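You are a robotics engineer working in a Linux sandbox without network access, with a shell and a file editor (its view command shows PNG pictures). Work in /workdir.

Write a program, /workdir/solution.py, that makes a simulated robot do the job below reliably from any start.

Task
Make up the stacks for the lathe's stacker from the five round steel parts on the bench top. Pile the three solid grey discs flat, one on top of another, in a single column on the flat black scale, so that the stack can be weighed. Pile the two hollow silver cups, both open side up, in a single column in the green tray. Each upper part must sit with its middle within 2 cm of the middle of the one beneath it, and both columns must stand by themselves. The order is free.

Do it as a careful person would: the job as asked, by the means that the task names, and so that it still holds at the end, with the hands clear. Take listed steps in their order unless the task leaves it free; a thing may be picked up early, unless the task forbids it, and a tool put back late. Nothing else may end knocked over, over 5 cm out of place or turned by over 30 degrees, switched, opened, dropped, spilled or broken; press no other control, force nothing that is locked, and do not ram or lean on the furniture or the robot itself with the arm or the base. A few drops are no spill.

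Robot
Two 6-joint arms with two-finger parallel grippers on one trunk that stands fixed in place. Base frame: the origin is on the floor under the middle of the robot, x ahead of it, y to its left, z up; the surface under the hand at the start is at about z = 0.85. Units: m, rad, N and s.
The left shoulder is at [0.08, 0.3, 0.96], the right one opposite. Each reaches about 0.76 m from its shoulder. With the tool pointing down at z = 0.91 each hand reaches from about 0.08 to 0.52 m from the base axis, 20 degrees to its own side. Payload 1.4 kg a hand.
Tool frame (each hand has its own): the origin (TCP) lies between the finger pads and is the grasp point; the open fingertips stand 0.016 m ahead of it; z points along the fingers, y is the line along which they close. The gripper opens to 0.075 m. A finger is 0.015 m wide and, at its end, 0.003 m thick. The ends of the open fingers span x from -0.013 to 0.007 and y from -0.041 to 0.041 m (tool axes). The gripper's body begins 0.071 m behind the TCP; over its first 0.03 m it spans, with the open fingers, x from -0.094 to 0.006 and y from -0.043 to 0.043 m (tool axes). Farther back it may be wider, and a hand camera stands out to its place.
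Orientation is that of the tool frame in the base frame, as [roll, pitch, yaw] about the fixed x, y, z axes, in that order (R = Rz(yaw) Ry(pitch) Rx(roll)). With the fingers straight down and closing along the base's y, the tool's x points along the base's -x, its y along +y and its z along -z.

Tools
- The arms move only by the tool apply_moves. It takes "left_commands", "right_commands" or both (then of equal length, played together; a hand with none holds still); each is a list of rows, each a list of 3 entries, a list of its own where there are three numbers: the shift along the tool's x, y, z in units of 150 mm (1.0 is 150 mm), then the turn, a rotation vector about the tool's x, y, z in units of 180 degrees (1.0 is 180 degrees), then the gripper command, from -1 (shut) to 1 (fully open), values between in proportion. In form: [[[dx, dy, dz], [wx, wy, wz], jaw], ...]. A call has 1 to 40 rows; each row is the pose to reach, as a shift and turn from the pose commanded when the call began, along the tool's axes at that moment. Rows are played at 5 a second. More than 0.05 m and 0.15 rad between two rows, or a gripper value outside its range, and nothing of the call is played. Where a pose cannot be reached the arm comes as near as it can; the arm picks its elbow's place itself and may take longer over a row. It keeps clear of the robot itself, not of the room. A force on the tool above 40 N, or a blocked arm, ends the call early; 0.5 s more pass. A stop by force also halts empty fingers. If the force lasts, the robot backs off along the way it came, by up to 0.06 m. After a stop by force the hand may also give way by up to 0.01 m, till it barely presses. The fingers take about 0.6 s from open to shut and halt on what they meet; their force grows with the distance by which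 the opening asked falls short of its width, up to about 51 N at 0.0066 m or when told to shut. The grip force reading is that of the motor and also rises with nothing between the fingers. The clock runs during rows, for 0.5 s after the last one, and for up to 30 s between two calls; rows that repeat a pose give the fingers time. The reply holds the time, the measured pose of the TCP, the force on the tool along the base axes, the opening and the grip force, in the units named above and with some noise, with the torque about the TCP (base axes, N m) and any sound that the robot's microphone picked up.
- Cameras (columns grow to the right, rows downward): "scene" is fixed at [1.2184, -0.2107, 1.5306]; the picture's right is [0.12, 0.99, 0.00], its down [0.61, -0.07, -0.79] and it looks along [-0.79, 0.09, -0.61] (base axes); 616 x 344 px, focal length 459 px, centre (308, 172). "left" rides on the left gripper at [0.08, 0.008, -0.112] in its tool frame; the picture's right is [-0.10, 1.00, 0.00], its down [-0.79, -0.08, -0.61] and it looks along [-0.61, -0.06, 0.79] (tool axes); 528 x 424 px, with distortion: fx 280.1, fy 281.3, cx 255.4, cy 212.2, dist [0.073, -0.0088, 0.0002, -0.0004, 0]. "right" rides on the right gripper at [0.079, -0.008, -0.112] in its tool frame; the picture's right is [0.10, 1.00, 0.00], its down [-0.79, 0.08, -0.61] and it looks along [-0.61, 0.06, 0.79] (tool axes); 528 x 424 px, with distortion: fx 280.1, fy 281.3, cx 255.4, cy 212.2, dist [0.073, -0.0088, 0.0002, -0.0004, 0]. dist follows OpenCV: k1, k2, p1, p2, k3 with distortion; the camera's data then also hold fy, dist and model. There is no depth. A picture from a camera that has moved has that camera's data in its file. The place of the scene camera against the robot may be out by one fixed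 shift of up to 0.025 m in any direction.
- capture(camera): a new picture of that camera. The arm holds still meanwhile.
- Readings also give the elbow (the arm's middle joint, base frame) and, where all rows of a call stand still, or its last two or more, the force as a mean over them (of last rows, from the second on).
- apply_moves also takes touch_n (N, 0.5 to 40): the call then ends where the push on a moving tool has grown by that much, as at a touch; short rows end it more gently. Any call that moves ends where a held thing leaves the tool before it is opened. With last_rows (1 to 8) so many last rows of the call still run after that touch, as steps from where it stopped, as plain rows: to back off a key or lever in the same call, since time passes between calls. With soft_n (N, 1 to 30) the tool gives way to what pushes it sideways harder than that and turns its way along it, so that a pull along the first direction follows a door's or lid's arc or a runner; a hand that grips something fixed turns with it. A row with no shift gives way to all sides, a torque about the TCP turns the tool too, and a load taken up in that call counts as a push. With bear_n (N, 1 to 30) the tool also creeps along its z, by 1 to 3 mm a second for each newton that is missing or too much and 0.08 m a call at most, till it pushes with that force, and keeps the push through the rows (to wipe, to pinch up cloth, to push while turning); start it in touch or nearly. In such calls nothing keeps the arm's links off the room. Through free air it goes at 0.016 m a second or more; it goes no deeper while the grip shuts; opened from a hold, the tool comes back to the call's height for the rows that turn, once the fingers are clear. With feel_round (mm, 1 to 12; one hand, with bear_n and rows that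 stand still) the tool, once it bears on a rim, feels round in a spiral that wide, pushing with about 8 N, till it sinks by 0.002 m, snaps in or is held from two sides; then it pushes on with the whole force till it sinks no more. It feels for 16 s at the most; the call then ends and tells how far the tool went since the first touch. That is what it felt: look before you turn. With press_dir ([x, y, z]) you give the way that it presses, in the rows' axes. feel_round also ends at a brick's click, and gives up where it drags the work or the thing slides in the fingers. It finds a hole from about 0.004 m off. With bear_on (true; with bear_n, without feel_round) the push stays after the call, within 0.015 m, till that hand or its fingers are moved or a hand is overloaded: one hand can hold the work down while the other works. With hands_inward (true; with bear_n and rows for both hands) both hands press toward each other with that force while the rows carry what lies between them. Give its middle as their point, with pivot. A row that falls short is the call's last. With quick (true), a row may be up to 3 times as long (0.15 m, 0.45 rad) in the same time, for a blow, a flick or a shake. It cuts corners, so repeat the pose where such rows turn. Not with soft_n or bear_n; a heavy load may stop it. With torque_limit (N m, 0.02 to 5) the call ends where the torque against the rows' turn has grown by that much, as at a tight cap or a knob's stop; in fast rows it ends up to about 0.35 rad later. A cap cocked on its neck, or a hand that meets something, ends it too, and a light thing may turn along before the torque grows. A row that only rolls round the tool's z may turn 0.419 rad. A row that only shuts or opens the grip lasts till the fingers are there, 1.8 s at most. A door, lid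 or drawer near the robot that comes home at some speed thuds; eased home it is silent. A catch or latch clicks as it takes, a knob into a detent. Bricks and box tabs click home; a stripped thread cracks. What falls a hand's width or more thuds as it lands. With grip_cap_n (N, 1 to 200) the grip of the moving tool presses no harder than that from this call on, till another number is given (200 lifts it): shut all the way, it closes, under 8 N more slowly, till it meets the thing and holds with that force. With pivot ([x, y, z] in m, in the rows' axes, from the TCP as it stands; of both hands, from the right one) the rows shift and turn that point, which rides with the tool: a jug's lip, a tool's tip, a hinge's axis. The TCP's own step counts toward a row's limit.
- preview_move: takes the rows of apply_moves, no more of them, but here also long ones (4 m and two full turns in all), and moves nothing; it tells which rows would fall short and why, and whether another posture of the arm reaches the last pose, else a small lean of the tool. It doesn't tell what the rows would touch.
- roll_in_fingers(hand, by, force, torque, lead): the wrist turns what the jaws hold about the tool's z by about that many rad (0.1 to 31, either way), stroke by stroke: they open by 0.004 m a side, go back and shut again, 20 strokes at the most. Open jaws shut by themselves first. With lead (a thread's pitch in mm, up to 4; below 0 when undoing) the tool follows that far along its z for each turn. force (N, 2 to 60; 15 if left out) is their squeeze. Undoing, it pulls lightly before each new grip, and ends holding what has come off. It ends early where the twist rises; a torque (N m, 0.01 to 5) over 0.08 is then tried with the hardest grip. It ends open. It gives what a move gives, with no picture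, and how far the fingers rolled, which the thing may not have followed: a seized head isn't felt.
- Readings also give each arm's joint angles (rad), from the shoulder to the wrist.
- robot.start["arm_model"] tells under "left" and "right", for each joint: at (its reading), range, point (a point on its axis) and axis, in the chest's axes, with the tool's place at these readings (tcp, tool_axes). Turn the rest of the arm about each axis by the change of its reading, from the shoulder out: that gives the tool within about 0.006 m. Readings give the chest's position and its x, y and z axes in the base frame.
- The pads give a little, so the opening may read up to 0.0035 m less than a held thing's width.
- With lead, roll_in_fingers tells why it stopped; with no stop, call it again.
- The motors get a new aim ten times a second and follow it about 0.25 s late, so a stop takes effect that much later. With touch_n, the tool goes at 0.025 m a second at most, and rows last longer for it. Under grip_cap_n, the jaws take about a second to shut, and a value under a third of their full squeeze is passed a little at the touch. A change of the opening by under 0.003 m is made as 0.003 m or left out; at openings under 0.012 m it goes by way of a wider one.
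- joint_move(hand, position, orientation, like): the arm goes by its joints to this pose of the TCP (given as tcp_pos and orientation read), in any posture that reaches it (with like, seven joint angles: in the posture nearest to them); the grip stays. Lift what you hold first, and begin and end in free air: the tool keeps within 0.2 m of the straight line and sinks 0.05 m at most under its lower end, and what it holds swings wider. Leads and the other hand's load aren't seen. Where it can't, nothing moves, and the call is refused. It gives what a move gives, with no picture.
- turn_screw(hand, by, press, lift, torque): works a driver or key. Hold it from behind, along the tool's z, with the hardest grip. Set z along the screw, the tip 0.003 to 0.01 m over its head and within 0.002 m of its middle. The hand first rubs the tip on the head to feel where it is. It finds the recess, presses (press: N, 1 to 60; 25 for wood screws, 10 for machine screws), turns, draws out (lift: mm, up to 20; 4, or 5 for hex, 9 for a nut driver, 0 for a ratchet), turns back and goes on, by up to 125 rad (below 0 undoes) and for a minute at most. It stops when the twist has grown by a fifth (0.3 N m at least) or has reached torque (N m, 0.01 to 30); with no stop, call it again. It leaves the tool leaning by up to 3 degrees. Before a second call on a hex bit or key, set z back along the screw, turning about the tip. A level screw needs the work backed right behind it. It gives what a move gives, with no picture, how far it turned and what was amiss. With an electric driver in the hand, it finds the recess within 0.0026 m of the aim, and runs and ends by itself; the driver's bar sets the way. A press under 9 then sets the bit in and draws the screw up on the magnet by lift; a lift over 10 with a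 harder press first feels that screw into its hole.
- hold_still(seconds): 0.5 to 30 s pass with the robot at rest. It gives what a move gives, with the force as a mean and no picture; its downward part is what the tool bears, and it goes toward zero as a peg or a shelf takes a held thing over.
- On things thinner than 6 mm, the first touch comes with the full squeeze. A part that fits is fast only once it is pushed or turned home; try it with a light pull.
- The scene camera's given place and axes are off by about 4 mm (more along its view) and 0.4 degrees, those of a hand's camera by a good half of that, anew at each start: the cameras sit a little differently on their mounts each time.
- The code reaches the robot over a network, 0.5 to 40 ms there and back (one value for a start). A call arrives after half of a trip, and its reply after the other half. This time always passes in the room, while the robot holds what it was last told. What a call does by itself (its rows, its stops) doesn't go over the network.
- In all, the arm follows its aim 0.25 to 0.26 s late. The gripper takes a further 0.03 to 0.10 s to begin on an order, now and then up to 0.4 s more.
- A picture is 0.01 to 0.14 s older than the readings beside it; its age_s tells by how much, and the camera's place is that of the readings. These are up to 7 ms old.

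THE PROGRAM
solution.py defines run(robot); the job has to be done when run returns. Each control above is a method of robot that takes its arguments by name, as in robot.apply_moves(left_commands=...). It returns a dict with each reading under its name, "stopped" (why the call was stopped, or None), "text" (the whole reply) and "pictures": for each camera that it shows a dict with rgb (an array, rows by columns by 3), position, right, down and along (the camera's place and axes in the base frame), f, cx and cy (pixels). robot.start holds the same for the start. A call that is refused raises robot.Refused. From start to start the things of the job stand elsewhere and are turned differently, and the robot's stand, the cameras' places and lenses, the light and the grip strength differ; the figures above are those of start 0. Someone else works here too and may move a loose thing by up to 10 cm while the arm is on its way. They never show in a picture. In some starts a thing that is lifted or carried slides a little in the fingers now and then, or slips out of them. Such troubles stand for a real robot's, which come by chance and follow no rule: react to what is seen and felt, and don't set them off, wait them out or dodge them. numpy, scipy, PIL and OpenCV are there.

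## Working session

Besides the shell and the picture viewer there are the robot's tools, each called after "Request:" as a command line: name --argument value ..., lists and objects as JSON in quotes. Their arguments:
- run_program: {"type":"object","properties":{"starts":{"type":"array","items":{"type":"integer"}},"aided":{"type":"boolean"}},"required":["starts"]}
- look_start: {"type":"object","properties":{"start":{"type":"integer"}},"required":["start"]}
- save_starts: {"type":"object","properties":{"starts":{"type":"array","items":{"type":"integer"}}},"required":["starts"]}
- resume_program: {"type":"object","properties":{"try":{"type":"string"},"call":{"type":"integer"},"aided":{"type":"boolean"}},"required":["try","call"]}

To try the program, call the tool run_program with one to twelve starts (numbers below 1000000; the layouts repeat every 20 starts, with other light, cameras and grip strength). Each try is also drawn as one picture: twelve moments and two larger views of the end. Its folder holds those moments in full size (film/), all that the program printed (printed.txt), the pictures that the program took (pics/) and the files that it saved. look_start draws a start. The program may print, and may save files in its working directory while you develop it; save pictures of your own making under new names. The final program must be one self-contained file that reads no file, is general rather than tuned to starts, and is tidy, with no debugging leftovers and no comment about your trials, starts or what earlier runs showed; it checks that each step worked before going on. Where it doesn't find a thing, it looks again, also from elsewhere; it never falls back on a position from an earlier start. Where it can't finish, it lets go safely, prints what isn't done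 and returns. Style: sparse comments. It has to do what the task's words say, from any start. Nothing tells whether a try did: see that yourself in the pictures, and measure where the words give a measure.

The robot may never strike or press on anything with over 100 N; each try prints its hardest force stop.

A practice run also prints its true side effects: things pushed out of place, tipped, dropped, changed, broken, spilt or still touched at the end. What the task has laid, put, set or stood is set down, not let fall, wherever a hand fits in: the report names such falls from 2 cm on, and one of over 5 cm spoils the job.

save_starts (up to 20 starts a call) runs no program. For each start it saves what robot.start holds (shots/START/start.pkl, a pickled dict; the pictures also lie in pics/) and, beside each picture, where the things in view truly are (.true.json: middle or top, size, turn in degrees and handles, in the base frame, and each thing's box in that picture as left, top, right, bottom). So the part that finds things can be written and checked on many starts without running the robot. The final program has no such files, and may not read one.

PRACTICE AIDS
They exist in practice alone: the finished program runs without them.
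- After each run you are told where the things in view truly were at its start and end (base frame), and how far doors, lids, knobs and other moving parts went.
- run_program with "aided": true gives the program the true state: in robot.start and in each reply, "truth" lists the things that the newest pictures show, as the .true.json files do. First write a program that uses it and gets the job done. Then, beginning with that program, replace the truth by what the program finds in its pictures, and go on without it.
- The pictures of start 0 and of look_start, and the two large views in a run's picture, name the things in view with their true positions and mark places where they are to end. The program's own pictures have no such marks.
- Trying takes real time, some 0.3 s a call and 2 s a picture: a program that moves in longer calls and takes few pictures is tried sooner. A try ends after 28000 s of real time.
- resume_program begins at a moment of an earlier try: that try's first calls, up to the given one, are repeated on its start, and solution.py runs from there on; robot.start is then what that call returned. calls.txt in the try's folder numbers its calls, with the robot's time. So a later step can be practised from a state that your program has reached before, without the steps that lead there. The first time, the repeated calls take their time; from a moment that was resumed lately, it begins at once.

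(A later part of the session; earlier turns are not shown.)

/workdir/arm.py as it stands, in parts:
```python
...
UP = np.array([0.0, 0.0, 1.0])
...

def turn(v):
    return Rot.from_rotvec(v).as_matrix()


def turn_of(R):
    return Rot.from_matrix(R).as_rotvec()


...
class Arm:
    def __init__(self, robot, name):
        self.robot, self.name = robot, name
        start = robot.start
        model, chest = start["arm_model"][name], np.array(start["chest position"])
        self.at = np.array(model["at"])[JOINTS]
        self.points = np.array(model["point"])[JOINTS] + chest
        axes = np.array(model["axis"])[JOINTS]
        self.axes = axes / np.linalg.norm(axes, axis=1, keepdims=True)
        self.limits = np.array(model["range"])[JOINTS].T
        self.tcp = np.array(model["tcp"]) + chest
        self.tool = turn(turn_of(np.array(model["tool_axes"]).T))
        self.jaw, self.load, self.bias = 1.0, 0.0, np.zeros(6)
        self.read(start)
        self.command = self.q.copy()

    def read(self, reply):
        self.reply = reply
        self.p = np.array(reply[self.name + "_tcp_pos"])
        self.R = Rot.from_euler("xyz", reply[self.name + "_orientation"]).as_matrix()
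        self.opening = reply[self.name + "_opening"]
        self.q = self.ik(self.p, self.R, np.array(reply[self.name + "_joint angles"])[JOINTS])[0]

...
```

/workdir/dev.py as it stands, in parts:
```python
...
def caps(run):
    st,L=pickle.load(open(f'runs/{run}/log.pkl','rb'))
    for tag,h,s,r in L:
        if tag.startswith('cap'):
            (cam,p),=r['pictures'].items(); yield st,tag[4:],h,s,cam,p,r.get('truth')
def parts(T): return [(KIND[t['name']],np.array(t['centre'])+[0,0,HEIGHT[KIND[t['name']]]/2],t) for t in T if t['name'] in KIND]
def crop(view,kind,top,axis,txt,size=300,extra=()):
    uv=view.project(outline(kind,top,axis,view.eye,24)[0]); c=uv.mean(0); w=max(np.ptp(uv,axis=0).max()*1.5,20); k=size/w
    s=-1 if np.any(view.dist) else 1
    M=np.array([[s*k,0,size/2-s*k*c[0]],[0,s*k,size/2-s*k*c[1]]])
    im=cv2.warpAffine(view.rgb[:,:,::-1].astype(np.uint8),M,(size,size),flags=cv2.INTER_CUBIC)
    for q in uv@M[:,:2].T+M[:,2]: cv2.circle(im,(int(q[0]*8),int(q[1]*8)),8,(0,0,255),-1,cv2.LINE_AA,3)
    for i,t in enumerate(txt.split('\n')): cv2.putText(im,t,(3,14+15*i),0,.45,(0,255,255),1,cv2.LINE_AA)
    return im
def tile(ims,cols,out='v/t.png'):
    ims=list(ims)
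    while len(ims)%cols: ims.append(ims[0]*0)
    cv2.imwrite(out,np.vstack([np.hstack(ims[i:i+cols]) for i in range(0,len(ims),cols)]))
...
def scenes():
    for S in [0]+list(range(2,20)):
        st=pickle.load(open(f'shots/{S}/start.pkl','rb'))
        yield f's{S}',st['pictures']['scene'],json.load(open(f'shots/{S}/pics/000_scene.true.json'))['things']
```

View /workdir/v/t.png

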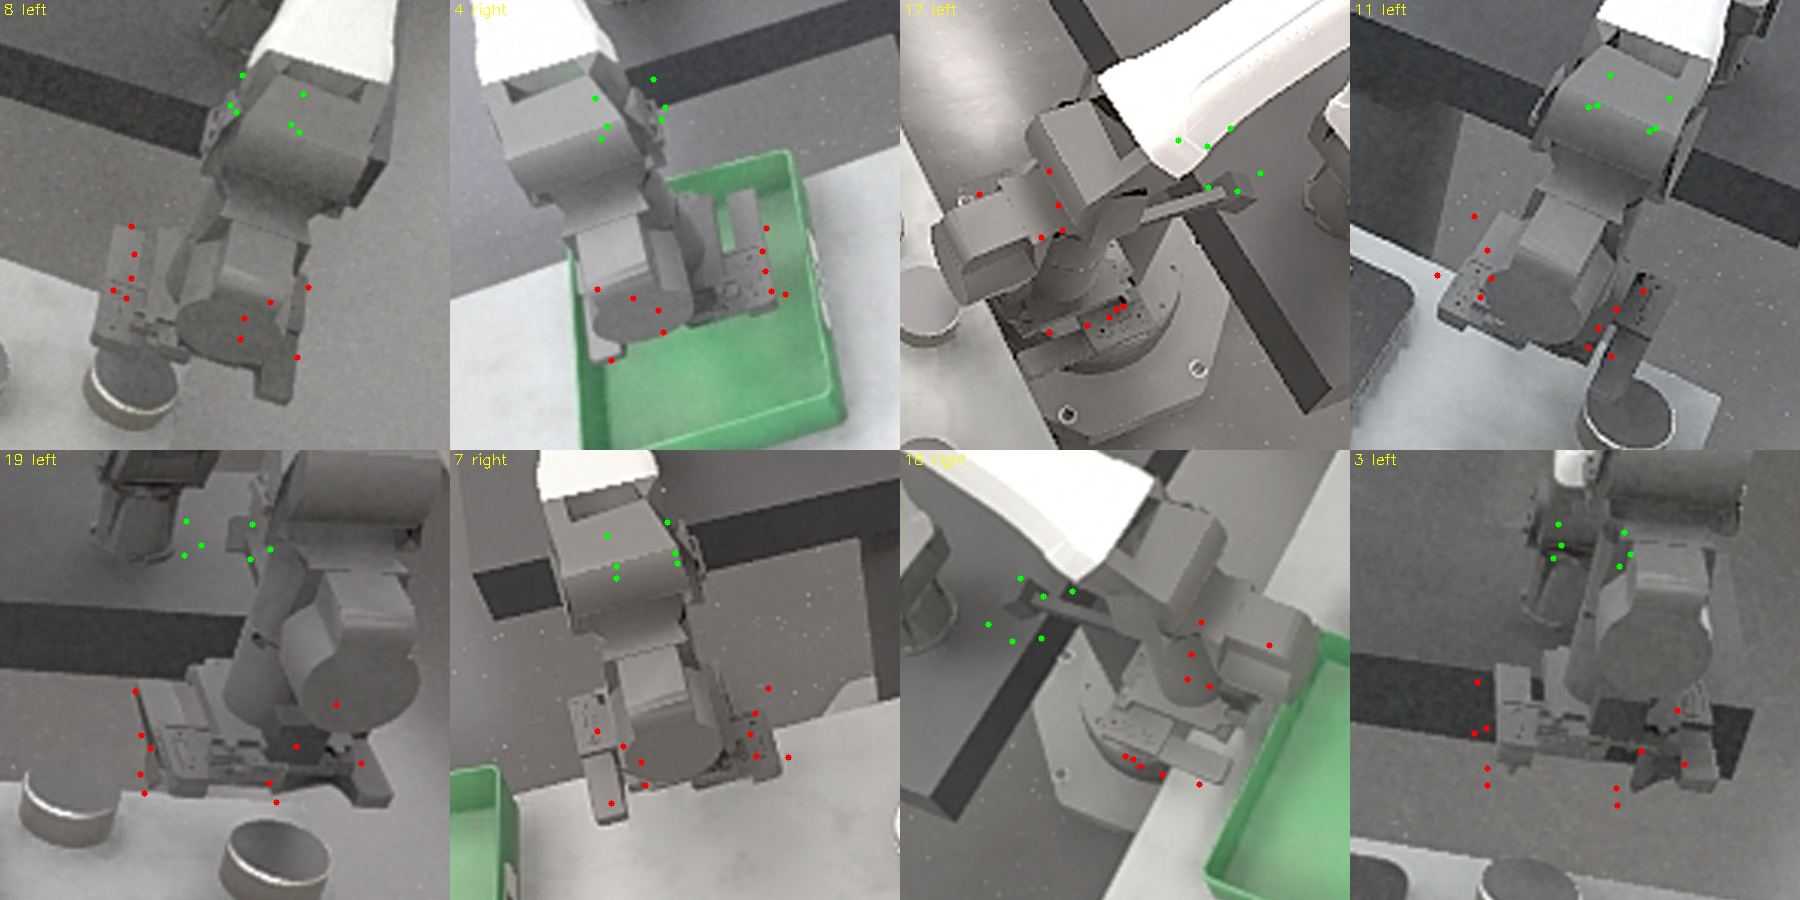

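```bash
cd /workdir && cat > vis.py <<'E'
from dataclasses import dataclass

import cv2
import numpy as np
from arm import *

BENCH = 0.85
RADIUS = 0.03
HEIGHT = {"disc": 0.028, "cup": 0.027}
# Edges of a part: radius, depth below its top, and the arc that shows (degrees from the side facing the eye).
ARCS = {
    "disc": [(0.0298, 0.0012, -90, 90), (0.0286, 0.0, -80, 80), (0.0292, 0.0002, 80, 280), (0.0298, 0.0272, -90, 90)],
    "cup": [(0.0300, 0.0012, -90, 90), (0.0300, 0.0012, 80, 280), (0.0288, 0.0, -70, 70), (0.0256, 0.0, -70, 70),
            (0.0246, 0.0008, 55, 305), (0.0300, 0.0135, -70, 70), (0.0300, 0.0163, -80, 80),
            (0.0298, 0.0262, -90, 90), (0.0245, 0.0200, 130, 230)],
}
BOX = np.array([0.11, 0.085])
BOX_TOP = {"scale": 0.018, "tray": 0.055}
BOX_FLOOR = {"scale": 0.018, "tray": 0.004}


@dataclass
class Part:
    kind: str
    top: np.ndarray
    axis: np.ndarray
    score: float = 0.0

    @property
    def middle(self):
        return self.top - self.axis * HEIGHT[self.kind] / 2


@dataclass
class Box:
    kind: str
    foot: np.ndarray
    yaw: float
    score: float = 0.0

    def outside(self, points):
        """Signed distance from the outline, seen from above."""
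        excess = np.abs(((points - self.foot) @ turn(self.yaw * UP))[..., :2]) - BOX
        return np.linalg.norm(np.maximum(excess, 0), axis=-1) + np.minimum(excess.max(-1), 0)


def sample(image, uv):
    flat = uv.reshape(-1, 2).astype(np.float32)
    pad = -len(flat) % 1024
    grid = np.vstack([flat, np.zeros((pad, 2), np.float32)]).reshape(-1, 1024, 2)
    out = cv2.remap(image, grid, None, cv2.INTER_LINEAR)
    return out.reshape(len(flat) + pad, -1)[:len(flat)].reshape(uv.shape[:-1] + image.shape[2:])


class View:
    """A picture with its camera, turned by twist about pivot."""

    def __init__(self, picture, pivot=np.zeros(3), twist=np.eye(3)):
        self.rgb = picture["rgb"].astype(np.float32)
        self.eye = pivot + twist @ (np.array(picture["position"]) - pivot)
        self.axes = twist @ turn(turn_of(np.array([picture["right"], picture["down"], picture["along"]]).T))
        self.focal = np.array([picture["f"], picture.get("fy", picture["f"])])
        self.centre = np.array([picture["cx"], picture["cy"]])
        self.dist = np.array(picture.get("dist", np.zeros(5)), float)
        self.clear = np.ones(self.rgb.shape[:2], np.float32)
        self.fields = {}

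    def project(self, points):
        local = (points - self.eye) @ self.axes
        xy = local[..., :2] / np.maximum(local[..., 2:], 0.01)
        r2 = np.minimum((xy * xy).sum(-1, keepdims=True), 2.0)
        return xy * (1 + r2 * (self.dist[0] + r2 * self.dist[1])) * self.focal + self.centre

    def hide(self, points):
        hull = cv2.convexHull(self.project(points).round().astype(np.int32))
        cv2.fillConvexPoly(self.clear, hull, 0)
        cv2.polylines(self.clear, [hull], True, 0, 7)
        self.fields = {}

    def green(self):
        red, green, blue = np.moveaxis(cv2.GaussianBlur(self.rgb, (0, 0), 0.7), 2, 0)
        return np.clip(((green - np.maximum(red, blue)) / (green + 10) - 0.06) / 0.14, 0, 1)

    def edges(self, kind, blur=None):
        """Edge direction as a double-angle vector: raw, or blurred and of length near 1 on a clear edge."""
        source = "green" if kind == "tray" else "rgb"
        if source not in self.fields:
            image = 80 * self.green() if kind == "tray" else cv2.GaussianBlur(self.rgb, (0, 0), 0.7)
            gx, gy = (np.atleast_3d(cv2.Scharr(image, -1, *d)) / 32 for d in ((1, 0), (0, 1)))
            xx, yy, xy = (gx * gx).mean(2), (gy * gy).mean(2), (gx * gy).mean(2)
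            noise = 4 * np.percentile(xx + yy, 35) + (100 if kind == "tray" else 4)
            self.fields[source] = np.dstack([xx - yy, 2 * xy]) * (self.clear / noise)[..., None]
        raw = self.fields[source]
        if blur is None:
            return raw
        if (source, blur) not in self.fields:
            power = np.linalg.norm(raw, axis=2, keepdims=True)
            field = raw / (np.sqrt(power + 1) * (np.sqrt(power) + 1))
            self.fields[source, blur] = cv2.GaussianBlur(field, (0, 0), blur) if blur else field
        return self.fields[source, blur]

    def trace(self, points, tangents):
        uv = self.project(points)
        along = unit(self.project(points + 1e-3 * tangents) - uv + 1e-9)
        return uv, along[..., ::-1] * [1, -1]

    def match(self, kind, outline, blur=0.0):
        uv, normal = self.trace(*outline)
        seen = sample(self.clear, uv).mean(-1)
        return strength(self.edges(kind, blur), uv, normal).mean(-1) / (0.3 + 0.7 * seen)

    def fit(self, kind, shape, spread, widths=(3, 3, 2, 2, 1.5, 1, 1, 1)):
        """Pulls the outline shape(x) onto the picture's edges; x starts at zero, with this prior spread."""
        x, spread = np.zeros(len(spread)), np.array(spread)
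        for width in widths:
            uv, normal = self.trace(*shape(x))
            J = np.stack([((self.project(shape(x + 0.01 * d)[0]) - uv) * normal).sum(-1) * 100
                          for d in np.diag(spread)], -1)
            t = np.linspace(-2.5, 2.5, 21) * width
            raw = strength(self.edges(kind), uv[:, None] + t[:, None] * normal[:, None], normal[:, None])
            pull = np.maximum(raw, 0) * np.exp(-0.5 * (t / width) ** 2) + 1e-6
            miss = (pull * t).sum(1) / pull.sum(1)
            weight = pull.max(1) / (pull.max(1) + 2) / (1 + (miss / width) ** 2) / (0.5 + width) ** 2
            x += 1.4 * spread * np.linalg.solve(J.T @ (J * weight[:, None]) + np.eye(len(x)),
                                                J.T @ (weight * miss) - x / spread)
        return x, float(self.match(kind, shape(x)))


def strength(field, uv, normal):
    value = sample(field, uv)
    return (value[..., 0] * (normal[..., 0] ** 2 - normal[..., 1] ** 2)
            + value[..., 1] * 2 * normal[..., 0] * normal[..., 1])


def part_outline(kind, tops, axis, eye, n):
    """Points and tangents along the edges that parts with these top middles show to the eye."""
    away = eye - tops
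    away = away - (away @ axis)[..., None] * axis
    u = unit(away)[..., None, :]
    v = np.cross(axis, u)
    limb = np.arccos(np.minimum(RADIUS / np.linalg.norm(away, axis=-1), 0.9))[..., None, None]
    points, tangents = [], []
    for radius, depth, first, last in ARCS[kind]:
        angle = np.linspace(first, last, n * (last - first) // 180)[:, None] / 90 * (limb if first < 0 else np.pi / 2)
        points.append(radius * (np.cos(angle) * u + np.sin(angle) * v) - depth * axis)
        tangents.append(np.cos(angle) * v - np.sin(angle) * u)
    depth = np.linspace(0.004, 0.023, n // 3)[:, None]
    for side in (-1, 1):
        points.append(RADIUS * (np.cos(limb) * u + side * np.sin(limb) * v) - depth * axis)
        tangents.append(np.broadcast_to(axis, points[-1].shape))
    return tops[..., None, :] + np.concatenate(points, -2), np.concatenate(tangents, -2)


def box_outline(kind, feet, yaw, eye, n):
    points, tangents = [], []
    for side in range(4):
        out, along, _ = turn((yaw + side * np.pi / 2) * UP).T
        facing = (eye - feet) @ out > BOX[side % 2]
        middle = feet + BOX[side % 2] * out + np.where(facing, 0.002, BOX_TOP[kind])[..., None] * UP
        points.append(middle[..., None, :] + np.linspace(-0.8, 0.8, n)[:, None] * BOX[1 - side % 2] * along)
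        tangents.append(np.broadcast_to(along, points[-1].shape))
    return np.concatenate(points, -2), np.concatenate(tangents, -2)


def lattice(centre, reach, steps):
    lines = [np.linspace(-r, r, 2 * round(r / s) + 1) * (round(r / s) > 0) for r, s in zip(reach, steps)]
    return centre + np.stack(np.meshgrid(*lines), -1).reshape(-1, 3)


def peaks(points, scores, gap, count):
    scores = scores.copy()
    for _ in range(count):
        best = scores.argmax()
        yield best
        scores[np.linalg.norm(points - points[best], axis=1) < gap] = -1


def find_parts(view, kind, top, reach, axis=UP, lean=0.03, count=4):
    """Parts whose top lies within reach (x, y, z) of top, best first."""
    distance = np.linalg.norm(top - view.eye)
    pixel = distance / view.focal[0]
    step = max(0.0015, 2.2 * pixel, np.sqrt(reach[0] * reach[1]) / 70)
    tops = lattice(top, reach, (step, step, 0.05 * distance))
    blur = round(0.55 * step / pixel, 1) if pixel < 0.0015 else 0.8
    scores = np.concatenate([view.match(kind, part_outline(kind, some, axis, view.eye, 8), blur)
                             for some in np.array_split(tops, len(tops) // 4000 + 1)])
    u = unit(np.cross(axis, [0.6, 0.8, 0.01]))
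    tips = np.array([u, np.cross(axis, u)])
    found = []
    for guess in tops[list(peaks(tops, scores, max(0.008, 7 * step), count))]:
        x, score = view.fit(kind, lambda x: part_outline(kind, guess + x[:3], turn(x[3:] @ tips) @ axis, view.eye, 24),
                            [0.02, 0.02, min(0.01, reach[2]), lean, lean])
        found.append(Part(kind, guess + x[:3], turn(x[3:] @ tips) @ axis, score))
    return distinct(found)


def distinct(parts):
    kept = []
    for part in sorted(parts, key=lambda part: -part.score):
        if all(np.linalg.norm(part.top - other.top) > 0.05 for other in kept):
            kept.append(part)
    return kept


def hollowness(view, part):
    angle = np.linspace(0, 2 * np.pi, 16, endpoint=False)[:, None]
    u = unit(np.cross(part.axis, [0.6, 0.8, 0.01]))
    ring = np.cos(angle) * u + np.sin(angle) * np.cross(part.axis, u)
    grey = sample(view.rgb, view.project(part.top + np.vstack([r * ring for r in (0.008, 0.014, 0.02)]))).mean(-1)
    return grey.std() / (grey.mean() + 1)


def find_box(view, kind, foot, reach, yaws):
    pixel = np.linalg.norm(foot - view.eye) / view.focal[0]
    step = max(0.004, 4 * pixel)
    feet = lattice(foot, (*reach, 0), (step, step, 1))
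    blur = round(0.7 * step / pixel, 1)
    scores = np.array([view.match(kind, box_outline(kind, feet, yaw, view.eye, 6), blur) for yaw in yaws])
    found = []
    for best in peaks(feet, scores.max(0), 0.03, 10):
        guess, yaw = feet[best], yaws[scores[:, best].argmax()]
        x, score = view.fit(kind, lambda x: box_outline(kind, guess + x[:3], yaw + x[3], view.eye, 24),
                            [0.02, 0.02, 0.006, 0.1], (5, 5, 4, 3, 2, 2, 1.5, 1))
        box = Box(kind, guess + x[:3], yaw + x[3], score)
        face = lattice(np.zeros(3), (0.08, 0.06, 0), (0.02, 0.02, 1)) @ turn(box.yaw * UP).T
        uv = view.project(box.foot + face + BOX_TOP[kind] * UP)
        seen = sample(view.clear, uv) > 0.5
        if seen.sum() > 8:
            colour = sample(view.rgb, uv[seen])
            if (np.mean(sample(view.green(), uv[seen])) > 0.4 if kind == "tray"
                    else np.median(np.ptp(colour, axis=1) / (colour.max(1) + 20)) < 0.3):
                found.append(box)
    return max(found, key=lambda box: box.score, default=None)
E
python - <<'E'
s=open('/workdir/arm.py').read()
s=s.replace('def turn(v):','''def unit(v):
    return v / np.linalg.norm(v, axis=-1, keepdims=True)


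def turn(v):''',1)
open('/workdir/arm.py','w').write(s)
s=open('/workdir/dev.py').read()
s=s.replace("outline(kind,top,axis","part_outline(kind,top,axis")
s+='''
def boxes(T):
    B={}
    for t in T:
        if t['name']=='pass tray' and 'centre' in t: B['tray']=Box('tray',np.r_[t['centre'][:2],.85],np.radians(t['yaw']))
        if t['name']=='parts scale pan': B['scale']=Box('scale',np.r_[t['top'][0]-.018,t['top'][1],.85],0.)
    return B
def draw(view,outs,txt=''):
    im=view.rgb[:,:,::-1].astype(np.uint8).copy()
    im[view.clear<.5]//=2
    for o in outs:
        for q in view.project(o[0]): cv2.circle(im,(int(q[0]*8),int(q[1]*8)),8,(0,0,255),-1,cv2.LINE_AA,3)
    if np.any(view.dist): im=im[::-1,::-1].copy()
    cv2.putText(im,txt,(3,14),0,.5,(0,255,255),1,cv2.LINE_AA)
    return im
'''
open('/workdir/dev.py','w').write(s)
E
cat > /tmp/s3.py <<'E'
import sys,time; sys.path.insert(0,'/workdir')
from dev import *
for name,p,T in scenes():
    v=View(p); t0=time.time(); B=boxes(T); line=[]
    for k in('scale','tray'):
        b=find_box(v,k,np.array([.55,0,.85]),(.25,.6),np.radians(np.arange(0,180,6)))
        line.append(f'{k} {b.score:.2f} {np.round((b.foot-B[k].foot)*1000)} {(np.degrees(b.yaw-B[k].yaw)+90)%180-90:.0f}' if b else 'NONE')
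    t1=time.time()
    F=find_parts(v,'disc',np.array([.55,0,.878]),(.27,.62,.003),lean=.01,count=14); P=parts(T); E=[]
    for f in F[:8]:
        k,tp,_=min(P,key=lambda q:np.linalg.norm(q[1]-f.top)); d=np.linalg.norm(tp-f.top)
        line.append(f"{k[0].upper() if d<.05 else 'x'}{f.score*100:.0f}/{hollowness(v,f)*100:.0f}")
        if d<.05: E.append(f.top-tp)
    print(name,v.eye.round(2),*line,np.round(np.median(E,0)*1000),round(t1-t0,1),round(time.time()-t1,1))
E
python /tmp/s3.py
```

```text
s0 [ 1.22 -0.21  1.53] scale 0.81 [-13.   8.  -5.] -0 tray 0.75 [-16.   5.  -4.] -0 D72/1 D69/4 C65/21 D62/1 C49/19 x33/9 x30/4 x29/16 [-14.   6.  -1.] 2.8 0.4
s2 [ 1.1  -0.36  1.59] scale 0.79 [-5. 25. -9.] -0 tray 0.75 [ 3. 16.  3.] -0 D58/1 C52/16 D51/4 C49/14 D47/40 x33/5 x28/43 x28/5 [ 3. 18.  0.] 1.4 0.4
s3 [1.24 0.17 1.51] scale 0.82 [-12.  13.  -7.] -0 tray 0.72 [-11.  17.  -1.] 0 D66/2 D58/5 C58/29 D55/1 C49/26 x34/43 x34/8 x31/4 [-10.  13.  -1.] 3.2 0.4
s4 [ 1.   -0.14  1.76] scale 0.89 [-36.   6. -12.] 0 tray 0.53 [-25.  -4.   2.] 1 C68/15 C68/12 D67/2 D58/2 D56/1 x36/7 x36/6 x32/3 [-26.  -1.  -0.] 2.4 0.4
s5 [ 1.19 -0.12  1.58] scale 0.86 [ 11. -12.  -5.] -0 tray 0.74 [  7. -12.  -3.] 0 C74/29 D66/5 D66/2 D60/1 C46/20 x37/6 x36/3 x36/12 [ 11. -13.  -1.] 2.9 0.4
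s6 [ 1.18 -0.17  1.65] scale 0.83 [ 21. -10.  -6.] -0 tray 0.67 [ 14. -12.  -6.] -0 D62/1 C61/19 D58/2 D54/1 C43/25 x39/4 x35/3 x30/6 [ 21. -12.  -0.] 2.0 0.4
s7 [ 1.01 -0.26  1.77] scale 0.89 [-14.  -7. -12.] -0 tray 0.63 [ -8. -13.   1.] 0 C80/17 C71/18 D67/2 D59/0 D59/1 x42/14 x37/4 x32/3 [ -6. -12.  -0.] 2.1 0.4
s8 [1.09 0.15 1.74] scale 0.77 [16. -9. -6.] 0 tray 0.74 [ 24. -10.   1.] 0 C70/26 D63/3 D59/2 D55/9 C40/19 x37/11 x34/4 x28/11 [20. -7. -0.] 2.7 0.4
s9 [ 1.18 -0.34  1.7 ] scale 0.80 [ -3.  26. -11.] -0 tray 0.65 [-1. 17. -9.] 0 D56/2 C50/14 D48/1 C47/18 D45/3 x36/12 x35/3 x31/65 [ 6. 17.  0.] 1.4 0.3
s10 [ 0.44 -0.75  1.67] scale 0.88 [11. 25. -8.] 1 tray 0.63 [12. 15.  3.] -0 D63/4 D53/1 C44/12 x38/36 x38/3 x37/49 x35/3 x34/13 [11. 15. -0.] 1.0 0.3
s11 [0.98 0.37 1.62] scale 0.63 [-1. 25. 16.] -0 tray 0.72 [-5. 13. -8.] -0 C73/36 C70/33 D68/4 D62/1 D57/8 x43/13 x35/18 x33/9 [ 3. 14. -0.] 2.1 0.4
s12 [ 1.21 -0.24  1.61] scale 0.74 [ 9.  9. -5.] 0 tray 0.67 [ 2.  0. -4.] 0 C67/21 D63/5 D58/3 D51/1 C40/23 x30/7 x29/24 x27/8 [ 9.  4. -0.] 1.8 0.4
s13 [0.95 0.69 2.02] scale 0.66 [-12.   5. -11.] -1 tray 0.64 [-12.  11. -10.] -0 C70/32 C67/32 D61/1 D57/9 D49/13 x35/26 x35/18 x31/1 [-8. 11. -0.] 1.4 0.3
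s14 [1.   0.63 1.63] scale 0.84 [ 4. 28.  5.] -0 tray 0.71 [-6. 23. -2.] -0 C69/35 D63/2 D62/2 D60/1 C60/36 x43/12 x39/40 x36/11 [-3. 20. -0.] 2.2 0.4
s15 [ 1.31 -0.51  1.82] scale 0.70 [-11.  11.  -6.] -0 tray 0.75 [-18.   7.  -5.] 0 D63/2 D57/8 D50/1 C43/20 C38/12 x32/5 x29/19 x29/62 [-10.   4.  -0.] 1.6 0.4
s16 [ 0.65 -0.73  1.61] scale 0.85 [-14. -14. -12.] -0 tray 0.71 [-13. -21.  -2.] -0 D69/3 D53/2 C48/14 D44/10 x39/26 x36/18 x36/4 x34/21 [-11. -30.   0.] 1.2 0.3
s17 [0.65 0.61 1.75] scale 0.72 [ 3. 25.  1.] 0 tray 0.75 [ 3. 14. -9.] 0 D70/3 C65/34 D65/4 D64/0 C59/37 x49/12 x43/6 x42/22 [ 3. 20. -0.] 1.6 0.4
s18 [ 0.62 -0.56  1.68] scale 0.86 [-16.  19. -10.] -0 tray 0.66 [-13.  10.   4.] -1 D73/3 D49/3 D44/1 C43/5 x40/53 x38/3 x37/20 x36/5 [-14.   9.  -0.] 1.3 0.3
s19 [1.25 0.02 1.5 ] scale 0.82 [11.  0. -0.] 0 tray 0.70 [ 5. -2. -1.] -0 D69/16 C65/29 D59/1 C47/24 D46/2 x34/5 x34/8 x33/41 [ 6.  1. -0.] 3.3 0.4
```

```bash
cd /workdir && wc -l vis.py arm.py dev.py && python - <<'E'
s=open('vis.py').read()
s=s.replace('feet = lattice(foot, (*reach, 0), (step, step, 1))','feet = lattice(foot, (*reach[:2], 0), (step, step, 1))')
s=s.replace('[0.02, 0.02, 0.006, 0.1]','[0.02, 0.02, reach[2], 0.1]')
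open('vis.py','w').write(s)
E
cat > /tmp/h1.py <<'E'
import sys,time; sys.path.insert(0,'/workdir')
from dev import *
ims=[]
for run in ['005_start2','005_start3','005_start5']:
  tw={'left':np.eye(3),'right':np.eye(3)}
  for st,tag,h,s,cam,p,T in caps(run):
    if cam=='scene' or tag not in('down','carry','above'): continue
    R=s['R']; v=View(p,s['p'],R@tw[h]@R.T); P=sorted(parts(T),key=lambda x:np.linalg.norm(x[1]-s['p']))
    kind,top,t=P[0]
    f=find_parts(v,kind,top,(.02,.02,.015),lean=.06)[0]
    if tag=='down':
        tw[h]=R.T@turn(np.cross(f.axis,UP))@R@tw[h]; continue
    if s['opening']<.05: continue
    err=f.top-top
    v.hide(part_outline(kind,f.top,f.axis,v.eye,24)[0])
    bk='scale' if kind=='disc' else 'tray'; B=boxes(T).get(bk); outs=[]; line=''
    under=[q for q in P[1:] if np.linalg.norm(q[1][:2]-top[:2])<.04]
    if under:
        u=max(under,key=lambda q:q[1][2])[1]
        G=find_parts(v,kind,u+[0.01,-.01,err[2]],(.04,.04,.008),lean=.02,count=6); g=G[0]
        line+=f'under {g.score:.2f} {np.round((g.top-u-err)*1000,1)}'
        outs.append(part_outline(kind,g.top,g.axis,v.eye,24))
        g2=find_parts(v,kind,u+[0,.09,err[2]],(.04,.04,.008),lean=.02,count=6)[0]; line+=f' miss {g2.score:.2f}'
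    elif B:
        b=find_box(v,bk,B.foot+[.02,-.02,err[2]],(.06,.06,.006),B.yaw+np.radians([-4,0,4]))
        if b: line+=f'{bk} {b.score:.2f} {np.round((b.foot-B.foot-err)*1000,1)} {np.degrees(b.yaw-B.yaw):.1f}'; outs.append(box_outline(bk,b.foot,b.yaw,v.eye,24))
        else: line+='NONE'
    print(run,tag,kind,f'{f.score:.2f}',np.round(R.T@(f.top-s['p'])*1000,1),line)
    if tag=='carry': ims.append(cv2.resize(draw(v,outs,line),None,fx=.75,fy=.75,interpolation=cv2.INTER_AREA))
tile(ims,4)
E
python /tmp/h1.py
```

```text
  233 vis.py
  127 arm.py
   42 dev.py
  402 total
005_start2 carry disc 0.62 [-4.6 -0.8 -0.3] scale 0.56 [-0.2 -0.6 -0.4] -1.5
005_start2 above disc 0.60 [-4.4 -0.9 -0.6] scale 0.57 [-0.4 -0.4 -0.4] -0.9
005_start2 carry disc 0.64 [-2.9 -1.2  0.2] under 0.61 [-1.  -0.3  0.6] miss 0.35
005_start2 above disc 0.62 [-2.9 -1.   0.2] under 0.59 [-1.1  0.5  1.1] miss 0.35
005_start2 carry disc 0.63 [ 2.9 -0.9  1.7] under 0.70 [-1.4 -0.1  0.2] miss 0.19
005_start2 above disc 0.64 [ 2.8 -0.9  1.9] under 0.74 [-0.2 -0.2 -1.4] miss 0.23
005_start2 carry cup 0.65 [-8.7  0.9 -2.1] tray 0.51 [ 6.4 -2.2 -1.3] -2.1
005_start2 above cup 0.62 [-8.7  0.8 -2.6] tray 0.40 [ 6.5 -2.2 -0.9] -2.3
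005_start2 carry cup 0.65 [-7.8  0.7 -1.7] under 0.66 [ 1.7 -0.2 -0.9] miss 0.10
005_start2 above cup 0.60 [-7.8  0.8 -1.4] under 0.56 [ 2.9  0.9 -3.4] miss 0.09
005_start3 carry disc 0.70 [-0.2 -1.8 -6.6] scale 0.58 [ 0.1 -0.6 -1.1] -2.2
005_start3 above disc 0.67 [-0.5 -1.9 -6.5] scale 0.47 [ 0.9  0.4 -1.7] -2.0
005_start3 carry disc 0.69 [ 1.9 -2.1 -7.6] under 0.67 [-0.5 -1.4  0.5] miss 0.19
005_start3 above disc 0.70 [ 1.8 -1.9 -7.5] under 0.67 [ 0.5 -1.  -1. ] miss 0.16
005_start3 carry disc 0.72 [-0.8 -1.9 -6.1] under 0.72 [-0.6 -1.5 -0.4] miss 0.23
005_start3 above disc 0.67 [-0.7 -2.1 -6.3] under 0.75 [ 0.1 -0.7 -1.1] miss 0.21
005_start3 carry cup 0.66 [-9.9  1.2 -5.6] tray 0.53 [-0.3 -1.4 -0.9] -3.2
005_start3 above cup 0.66 [-9.9  1.5 -5.7] tray 0.32 [ 2.2 -3.  -1.4] -3.1
005_start5 carry disc 0.66 [-5.5  0.9 -5.1] scale 0.56 [ 0.6  0.  -1.1] -2.8
005_start5 above disc 0.71 [-5.7  1.2 -5.3] scale 0.56 [ 2.1  0.1 -0.9] -1.7
005_start5 carry disc 0.70 [-4.9  1.3 -7.7] under 0.65 [-0.6 -1.5  0.5] miss 0.28
005_start5 above disc 0.70 [-4.5  1.4 -7.9] under 0.63 [ 0.6 -1.4 -1.7] miss 0.36
005_start5 carry disc 0.53 [-7.9  1.9 -9.9] under 0.77 [-0.9 -1.9 -1.6] miss 0.18
005_start5 above disc 0.63 [-8.3  1.7 -8.3] under 0.79 [-0.6 -1.  -0.8] miss 0.19
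005_start5 carry cup 0.69 [-3.4  1.8 -2.8] tray 0.51 [-0.1 -1.8 -2.1] 0.3
005_start5 above cup 0.67 [-3.   1.9 -3.2] tray 0.37 [ 0.5 -0.6 -2.6] 0.3
005_start5 carry cup 0.60 [-4.4  1.6  1.3] under 0.61 [ 3.1 -0.1 -1.7] miss 0.11
005_start5 above cup 0.62 [-4.8  1.9  1.2] under 0.60 [ 4.9 -0.6 -4.9] miss 0.10
```

View /workdir/v/t.png

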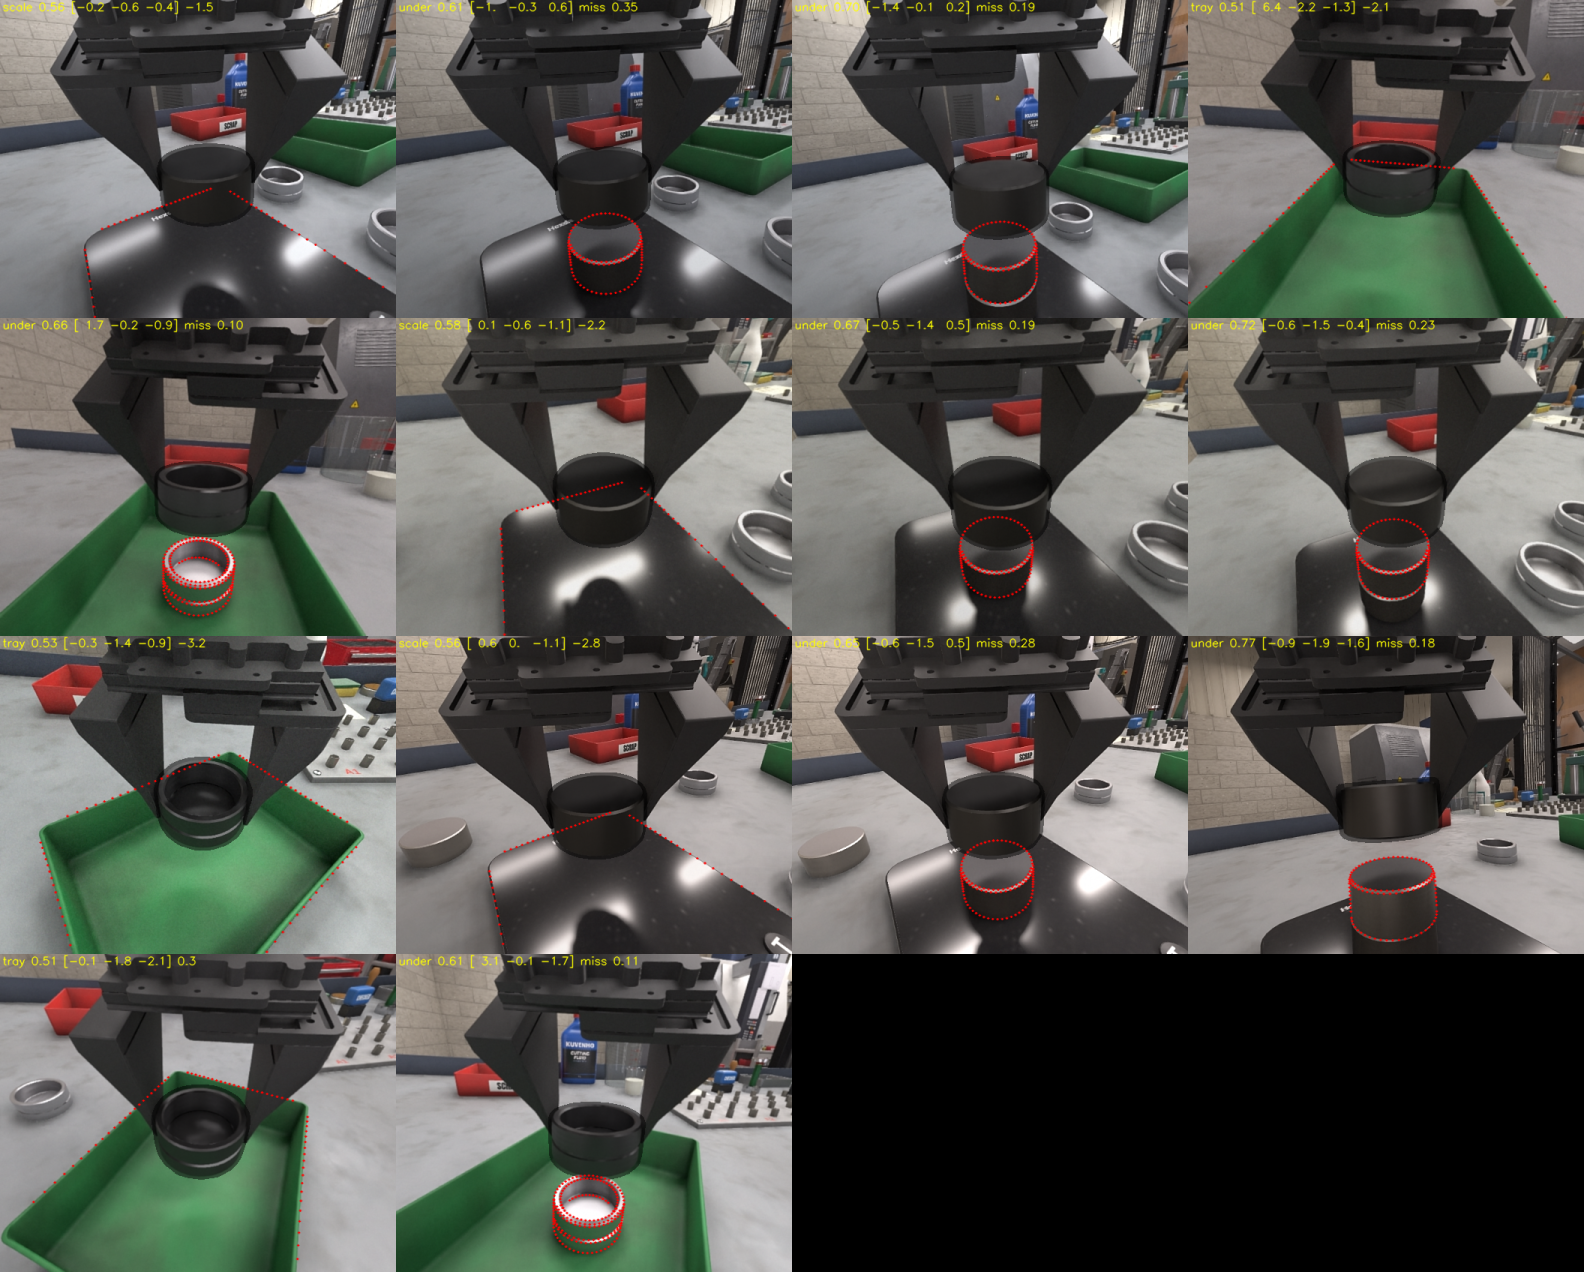

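```bash
cd /workdir && cp arm.py arm_old.py && cat > arm.py <<'E'
import numpy as np
from scipy.spatial.transform import Rotation

UP = np.array([0.0, 0.0, 1.0])
JOINTS = [0, 1, 3, 4, 5, 6]
FRICTION = np.array([0.004, 0.012, 0.009, 0.008, 0.005, 0.005])
SOFTNESS = np.array([0.0, 1 / 80, 1 / 80, 1 / 12, 1 / 12, 1 / 12])


class Trouble(Exception):
    pass


def unit(v):
    return v / np.linalg.norm(v, axis=-1, keepdims=True)


def flat(v):
    return v * [1, 1, 0]


def apart(a, b):
    return np.linalg.norm(flat(a - b), axis=-1)


def turn(v):
    return Rotation.from_rotvec(v).as_matrix()


def turn_of(R):
    return Rotation.from_matrix(R).as_rotvec()


def hand_axes(heading, tilt):
    """Fingers closing level, pointing down but for a tilt toward the heading."""
    c, s, C, S = np.cos(heading), np.sin(heading), np.cos(tilt), np.sin(tilt)
    return np.array([[-C * c, -C * s, -S], [-s, c, 0], [S * c, S * s, -C]]).T


class Arm:
    """Steers one soft arm by its joints, ahead of friction and sag.

    p and R are the tool's pose as read, put right by the offset and twist that the hand camera has shown.
    """

    def __init__(self, robot, name):
        self.robot, self.name = robot, name
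        model, chest = robot.start["arm_model"][name], np.array(robot.start["chest position"])
        self.at = np.array(model["at"])[JOINTS]
        self.points = np.array(model["point"])[JOINTS] + chest
        self.axes = unit(np.array(model["axis"])[JOINTS])
        self.limits = np.array(model["range"])[JOINTS].T
        self.tcp = np.array(model["tcp"]) + chest
        self.tool = turn(turn_of(np.array(model["tool_axes"]).T))
        self.offset, self.twist = np.zeros(3), np.eye(3)
        self.jaw, self.load, self.bias = 1.0, 0.0, np.zeros(6)
        self.read(robot.start)
        self.command = self.q.copy()

    @property
    def p(self):
        return self.read_p + self.offset

    @property
    def R(self):
        return self.read_R @ self.twist

    def read(self, reply):
        self.read_p = np.array(reply[self.name + "_tcp_pos"])
        self.read_R = Rotation.from_euler("xyz", reply[self.name + "_orientation"]).as_matrix()
        self.opening = reply[self.name + "_opening"]
        self.q = self.ik(self.read_p, self.read_R, np.array(reply[self.name + "_joint angles"])[JOINTS])[0]

    def fk(self, q):
        R, t, axes, points = np.eye(3), np.zeros(3), [], []
        for Q, axis, point in zip(turn(self.axes * (q - self.at)[:, None]), self.axes, self.points):
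            axes.append(R @ axis)
            points.append(R @ point + t)
            t, R = t + R @ (point - Q @ point), R @ Q
        p = R @ self.tcp + t
        return p, R @ self.tool, np.vstack([np.cross(axes, p - np.array(points)).T, np.array(axes).T])

    def ik(self, p, R, q):
        q = np.array(q, float)
        weight = np.array([1, 1, 1, 0.1, 0.1, 0.1])
        for _ in range(20):
            at, axes, J = self.fk(q)
            e, J = np.r_[p - at, turn_of(R @ axes.T)] * weight, J * weight[:, None]
            if np.abs(e).max() < 1e-5:
                break
            step = np.linalg.solve(J.T @ J + 1e-6 * np.eye(6), J.T @ e)
            q += step * min(1.0, 0.4 / np.abs(step).max())
            q[2] = max(q[2], 0.3)
        return q, np.abs(e).max() < 1e-3

    def bearing(self, p):
        return np.arctan2(*(p - self.points[0])[1::-1])

    def strain(self, p, R):
        """Zero for an easy pose; grows toward a straight elbow and the joints' limits."""
        q, reached = self.ik(p - self.offset, R @ self.twist.T, [0.0, 0.5, 1.2, 0.9, 1.57, 0.0])
        room = np.minimum(q - self.limits[0], self.limits[1] - q).min()
        if not reached or room < 0.02:
            return np.inf
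        return (max(0.0, 0.85 - q[2]) / 0.15) ** 2 + (max(0.0, 0.15 - room) / 0.05) ** 2

    def sag(self, q, load):
        return -load * SOFTNESS * self.fk(q)[2][2]

    def play(self, commands):
        path = [self.command]
        for q in commands:
            (p, R, _), (at, axes, _) = self.fk(path[-1]), self.fk(q)
            pieces = int(max(np.linalg.norm(at - p) / 0.04, np.linalg.norm(turn_of(R.T @ axes)) / 0.12)) + 1
            path += list(np.linspace(path[-1], q, pieces + 1)[1:])
        for first in range(1, len(path), 40):
            p, R, _ = self.fk(self.command)
            rows = [[(R.T @ (at - p) / 0.15).tolist(), (turn_of(R.T @ axes) / np.pi).tolist(), self.jaw]
                    for at, axes, _ in map(self.fk, path[first:first + 40])]
            reply = self.robot.apply_moves(**{self.name + "_commands": rows})
            self.read(reply)
            self.command = path[first + len(rows) - 1]
            if reply["stopped"]:
                self.command, self.bias = self.q.copy(), np.zeros(6)
                raise Trouble(reply["stopped"])

    def move(self, p, R, step=0.025, load=None, learn=True):
        """Goes straight to a pose while the weight borne changes to load. Learn only in free air."""
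        load = self.load if load is None else load
        shift, spin = p - self.p, turn_of(R @ self.R.T)
        n = max(2, int(max(np.linalg.norm(shift) / step, np.linalg.norm(spin) / 0.09, abs(load - self.load) / 1.3)) + 1)
        q, commands = self.q, []
        lead = self.command - q + self.sag(q, self.load) + self.bias
        for t in np.arange(1, n + 1) / n:
            new = self.ik(self.read_p + t * shift, turn(t * spin) @ self.read_R, q)[0]
            way = np.clip((new - q) / 0.001, -1, 1)
            lead += np.abs(way) * (np.sign(way) * FRICTION - lead)
            q = new
            command = q + lead - self.bias - self.sag(q, self.load + t * (load - self.load))
            commands.append(np.clip(command, self.limits[0] + 0.02, self.limits[1] - 0.02))
        before, self.load = self.q, load
        self.play(commands + commands[-1:])
        if learn:
            lag = self.q - self.command - self.sag(self.q, load) - self.bias
            sliding = (np.abs(self.q - before) > 0.004) & (np.abs(way) > 0.99)
            error = np.where(sliding, lag + lead, lag - np.clip(lag, -FRICTION, FRICTION))
            self.bias = np.clip(self.bias + 0.7 * error, -0.06, 0.06)

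    def settle(self, p, R):
        for _ in range(3):
            self.move(p, R, 0.015)
            if np.abs(p - self.p).max() < 0.002:
                break

    def jump(self, p, R):
        """Goes by joint_move, which also makes the commanded pose known again."""
        angles = Rotation.from_matrix(R).as_euler("xyz")
        q = self.ik(p, R, self.q)[0]
        self.read(self.robot.joint_move(hand=self.name, position=p.tolist(), orientation=angles.tolist(),
                                        like=np.insert(q, 2, 0.0).tolist()))
        self.command, self.bias = q, np.zeros(6)

    def grip(self, jaw):
        self.jaw = jaw
        self.play([self.command] * 6)

    def holds(self):
        return self.jaw < 0 and self.opening > 0.02
E
python - <<'E'
s=open('/workdir/vis.py').read()
a=s.index('    """A picture with its camera, turned');b=s.index('        self.focal =')
s=s[:a]+'''    """A picture with its camera, which is turned by twist about pivot and then shifted."""

    def __init__(self, picture, shift=np.zeros(3), pivot=np.zeros(3), twist=np.eye(3)):
        self.rgb = picture["rgb"].astype(np.float32)
        self.eye = shift + pivot + twist @ (np.array(picture["position"]) - pivot)
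        self.axes = twist @ turn(turn_of(np.array([picture["right"], picture["down"], picture["along"]]).T))
'''+s[b:]
open('/workdir/vis.py','w').write(s)
E
cat > /tmp/k1.py <<'E'
import sys,time; sys.path.insert(0,'/workdir')
from dev import *
class Rb: start=pickle.load(open('shots/2/start.pkl','rb'))
for h,y in(('left',.3),('right',-.3)):
  a=Arm(Rb,h); print(a.points[0],a.limits)
  for z in(.875,.955,1.0):
    print(h,z,[(t,*[round(f([r for r in np.arange(.1,.85,.01) if a.strain(np.array([.06+r,y,z]),hand_axes(0,np.radians(t)))<lim] or [0]),2) for f,lim in((min,4),(max,1.1),(max,9))]) for t in(-30,-15,0,10,22,35,45,55,62)])
a=Arm(Rb,'left')
for b in(-1.2,-.6,0,.6):
  print(b,[round(a.strain(a.points[0]*[1,1,0]+[.42*np.cos(b),.42*np.sin(b),.875],hand_axes(b+o,.3)),1) for o in np.radians([-120,-90,-60,-30,0,30,60,90,120])])
# hollow measure
for run in ['005_start2','005_start3','005_start5']:
  out={'disc':[],'cup':[]}
  for st,tag,h,s,cam,p,T in caps(run):
    if cam=='scene' or tag not in('look',): continue
    v=View(p); P=sorted(parts(T),key=lambda x:np.linalg.norm(x[1]-s['p']))
    for kind,top,t in P:
        uv=v.project(top)
        if uv.min()<30 or uv[0]>500 or uv[1]>290 or np.linalg.norm(top-v.eye)>.42: continue
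        f={k:find_parts(v,k,top,(.04,.04,.02),lean=.06)[0] for k in HEIGHT}
        c=f['cup']; ARCS['bore']=[(0.0256, 0.0, -70, 70),(0.0246, 0.0008, 55, 305)]
        o=part_outline('bore',c.top,c.axis,v.eye,24); o=(o[0][:-16],o[1][:-16])
        out[kind].append(f"{f['disc'].score*100:.0f}/{c.score*100:.0f}/h{hollowness(v,f[kind])*100:.0f}/b{v.match('cup',o)*100:.0f}")
  print(run,out)
E
python /tmp/k1.py | sed 's/np.float64//g'
```

```text
[0.06   0.2998 0.9191] [[-2.5831 -1.5359  0.0349 -1.5359  0.0349 -2.0595]
 [ 3.0194  2.0595  3.0543  1.5359  3.1067  2.0595]]
left 0.875 [(-30, (0.1), (0.26), (0.28)), (-15, (0.1), (0.36), (0.38)), (0, (0.1), (0.45), (0.46)), (10, (0.1), (0.49), (0.5)), (22, (0.1), (0.54), (0.56)), (35, (0.1), (0.6), (0.61)), (45, (0.14), (0.64), (0.66)), (55, (0.24), (0.68), (0.69)), (62, (0.29), (0.71), (0.72))]
left 0.955 [(-30, 0, 0, 0), (-15, (0.1), (0.23), (0.28)), (0, (0.1), (0.38), (0.4)), (10, (0.1), (0.45), (0.46)), (22, (0.1), (0.51), (0.52)), (35, (0.1), (0.57), (0.58)), (45, (0.1), (0.62), (0.63)), (55, (0.14), (0.66), (0.67)), (62, (0.17), (0.69), (0.7))]
left 1.0 [(-30, 0, 0, 0), (-15, 0, 0, 0), (0, (0.12), (0.3), (0.34)), (10, (0.1), (0.41), (0.43)), (22, (0.1), (0.48), (0.5)), (35, (0.1), (0.55), (0.56)), (45, (0.1), (0.6), (0.61)), (55, (0.1), (0.64), (0.65)), (62, (0.14), (0.67), (0.68))]
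[ 0.06   -0.3002  0.9191] [[-2.5831 -1.5359  0.0349 -1.5359  0.0349 -2.0595]
 [ 3.0194  2.0595  3.0543  1.5359  3.1067  2.0595]]
right 0.875 [(-30, (0.1), (0.26), (0.28)), (-15, (0.1), (0.36), (0.38)), (0, (0.1), (0.45), (0.46)), (10, (0.1), (0.49), (0.5)), (22, (0.1), (0.54), (0.56)), (35, (0.1), (0.6), (0.61)), (45, (0.13), (0.64), (0.66)), (55, (0.24), (0.68), (0.69)), (62, (0.29), (0.71), (0.72))]
right 0.955 [(-30, 0, 0, 0), (-15, (0.1), (0.23), (0.28)), (0, (0.1), (0.38), (0.4)), (10, (0.1), (0.45), (0.46)), (22, (0.1), (0.51), (0.52)), (35, (0.1), (0.57), (0.58)), (45, (0.1), (0.62), (0.63)), (55, (0.14), (0.66), (0.67)), (62, (0.17), (0.69), (0.7))]
right 1.0 [(-30, 0, 0, 0), (-15, 0, 0, 0), (0, (0.12), (0.3), (0.34)), (10, (0.1), (0.41), (0.43)), (22, (0.1), (0.48), (0.5)), (35, (0.1), (0.55), (0.56)), (45, (0.1), (0.6), (0.61)), (55, (0.1), (0.64), (0.65)), (62, (0.14), (0.67), (0.68))]
-1.2 [inf, 0.0, 0.0, 0.0, 0.0, 0.0, 0.0, 0.0, inf]
-0.6 [inf, 0.0, 0.0, 0.0, 0.0, 0.0, 0.0, 0.0, inf]
0 [inf, 0.0, 0.0, 0.0, 0.0, 0.0, 0.0, 0.0, inf]
0.6 [inf, 0.0, 0.0, 0.0, 0.0, 0.0, 0.0, 0.0, inf]
005_start2 {'disc': ['75/41/h4/b24', '77/44/h1/b25', '75/43/h1/b21', '47/39/h2/b56', '55/32/h3/b19', '23/14/h66/b20', '19/14/h25/b16', '21/21/h1/b37', '63/47/h1/b49', '64/46/h1/b48', '48/35/h4/b37'], 'cup': ['52/43/h29/b34', '51/46/h17/b68', '53/49/h29/b42']}
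005_start3 {'disc': ['71/43/h4/b24', '62/40/h9/b36', '71/40/h6/b24', '64/44/h1/b33', '54/32/h3/b19', '58/32/h3/b16', '65/40/h2/b57', '65/38/h2/b39', '33/24/h21/b26', '24/20/h10/b28', '29/19/h56/b14', '17/13/h32/b13', '17/16/h9/b12'], 'cup': ['66/54/h34/b23', '45/47/h21/b51', '59/48/h27/b35']}
005_start5 {'disc': ['78/43/h2/b22', '54/38/h19/b23', '76/42/h2/b20', '76/46/h3/b35', '75/41/h5/b22', '63/32/h1/b32', '42/30/h9/b45'], 'cup': ['69/56/h28/b29', '47/47/h31/b52', '68/61/h36/b64']}
```

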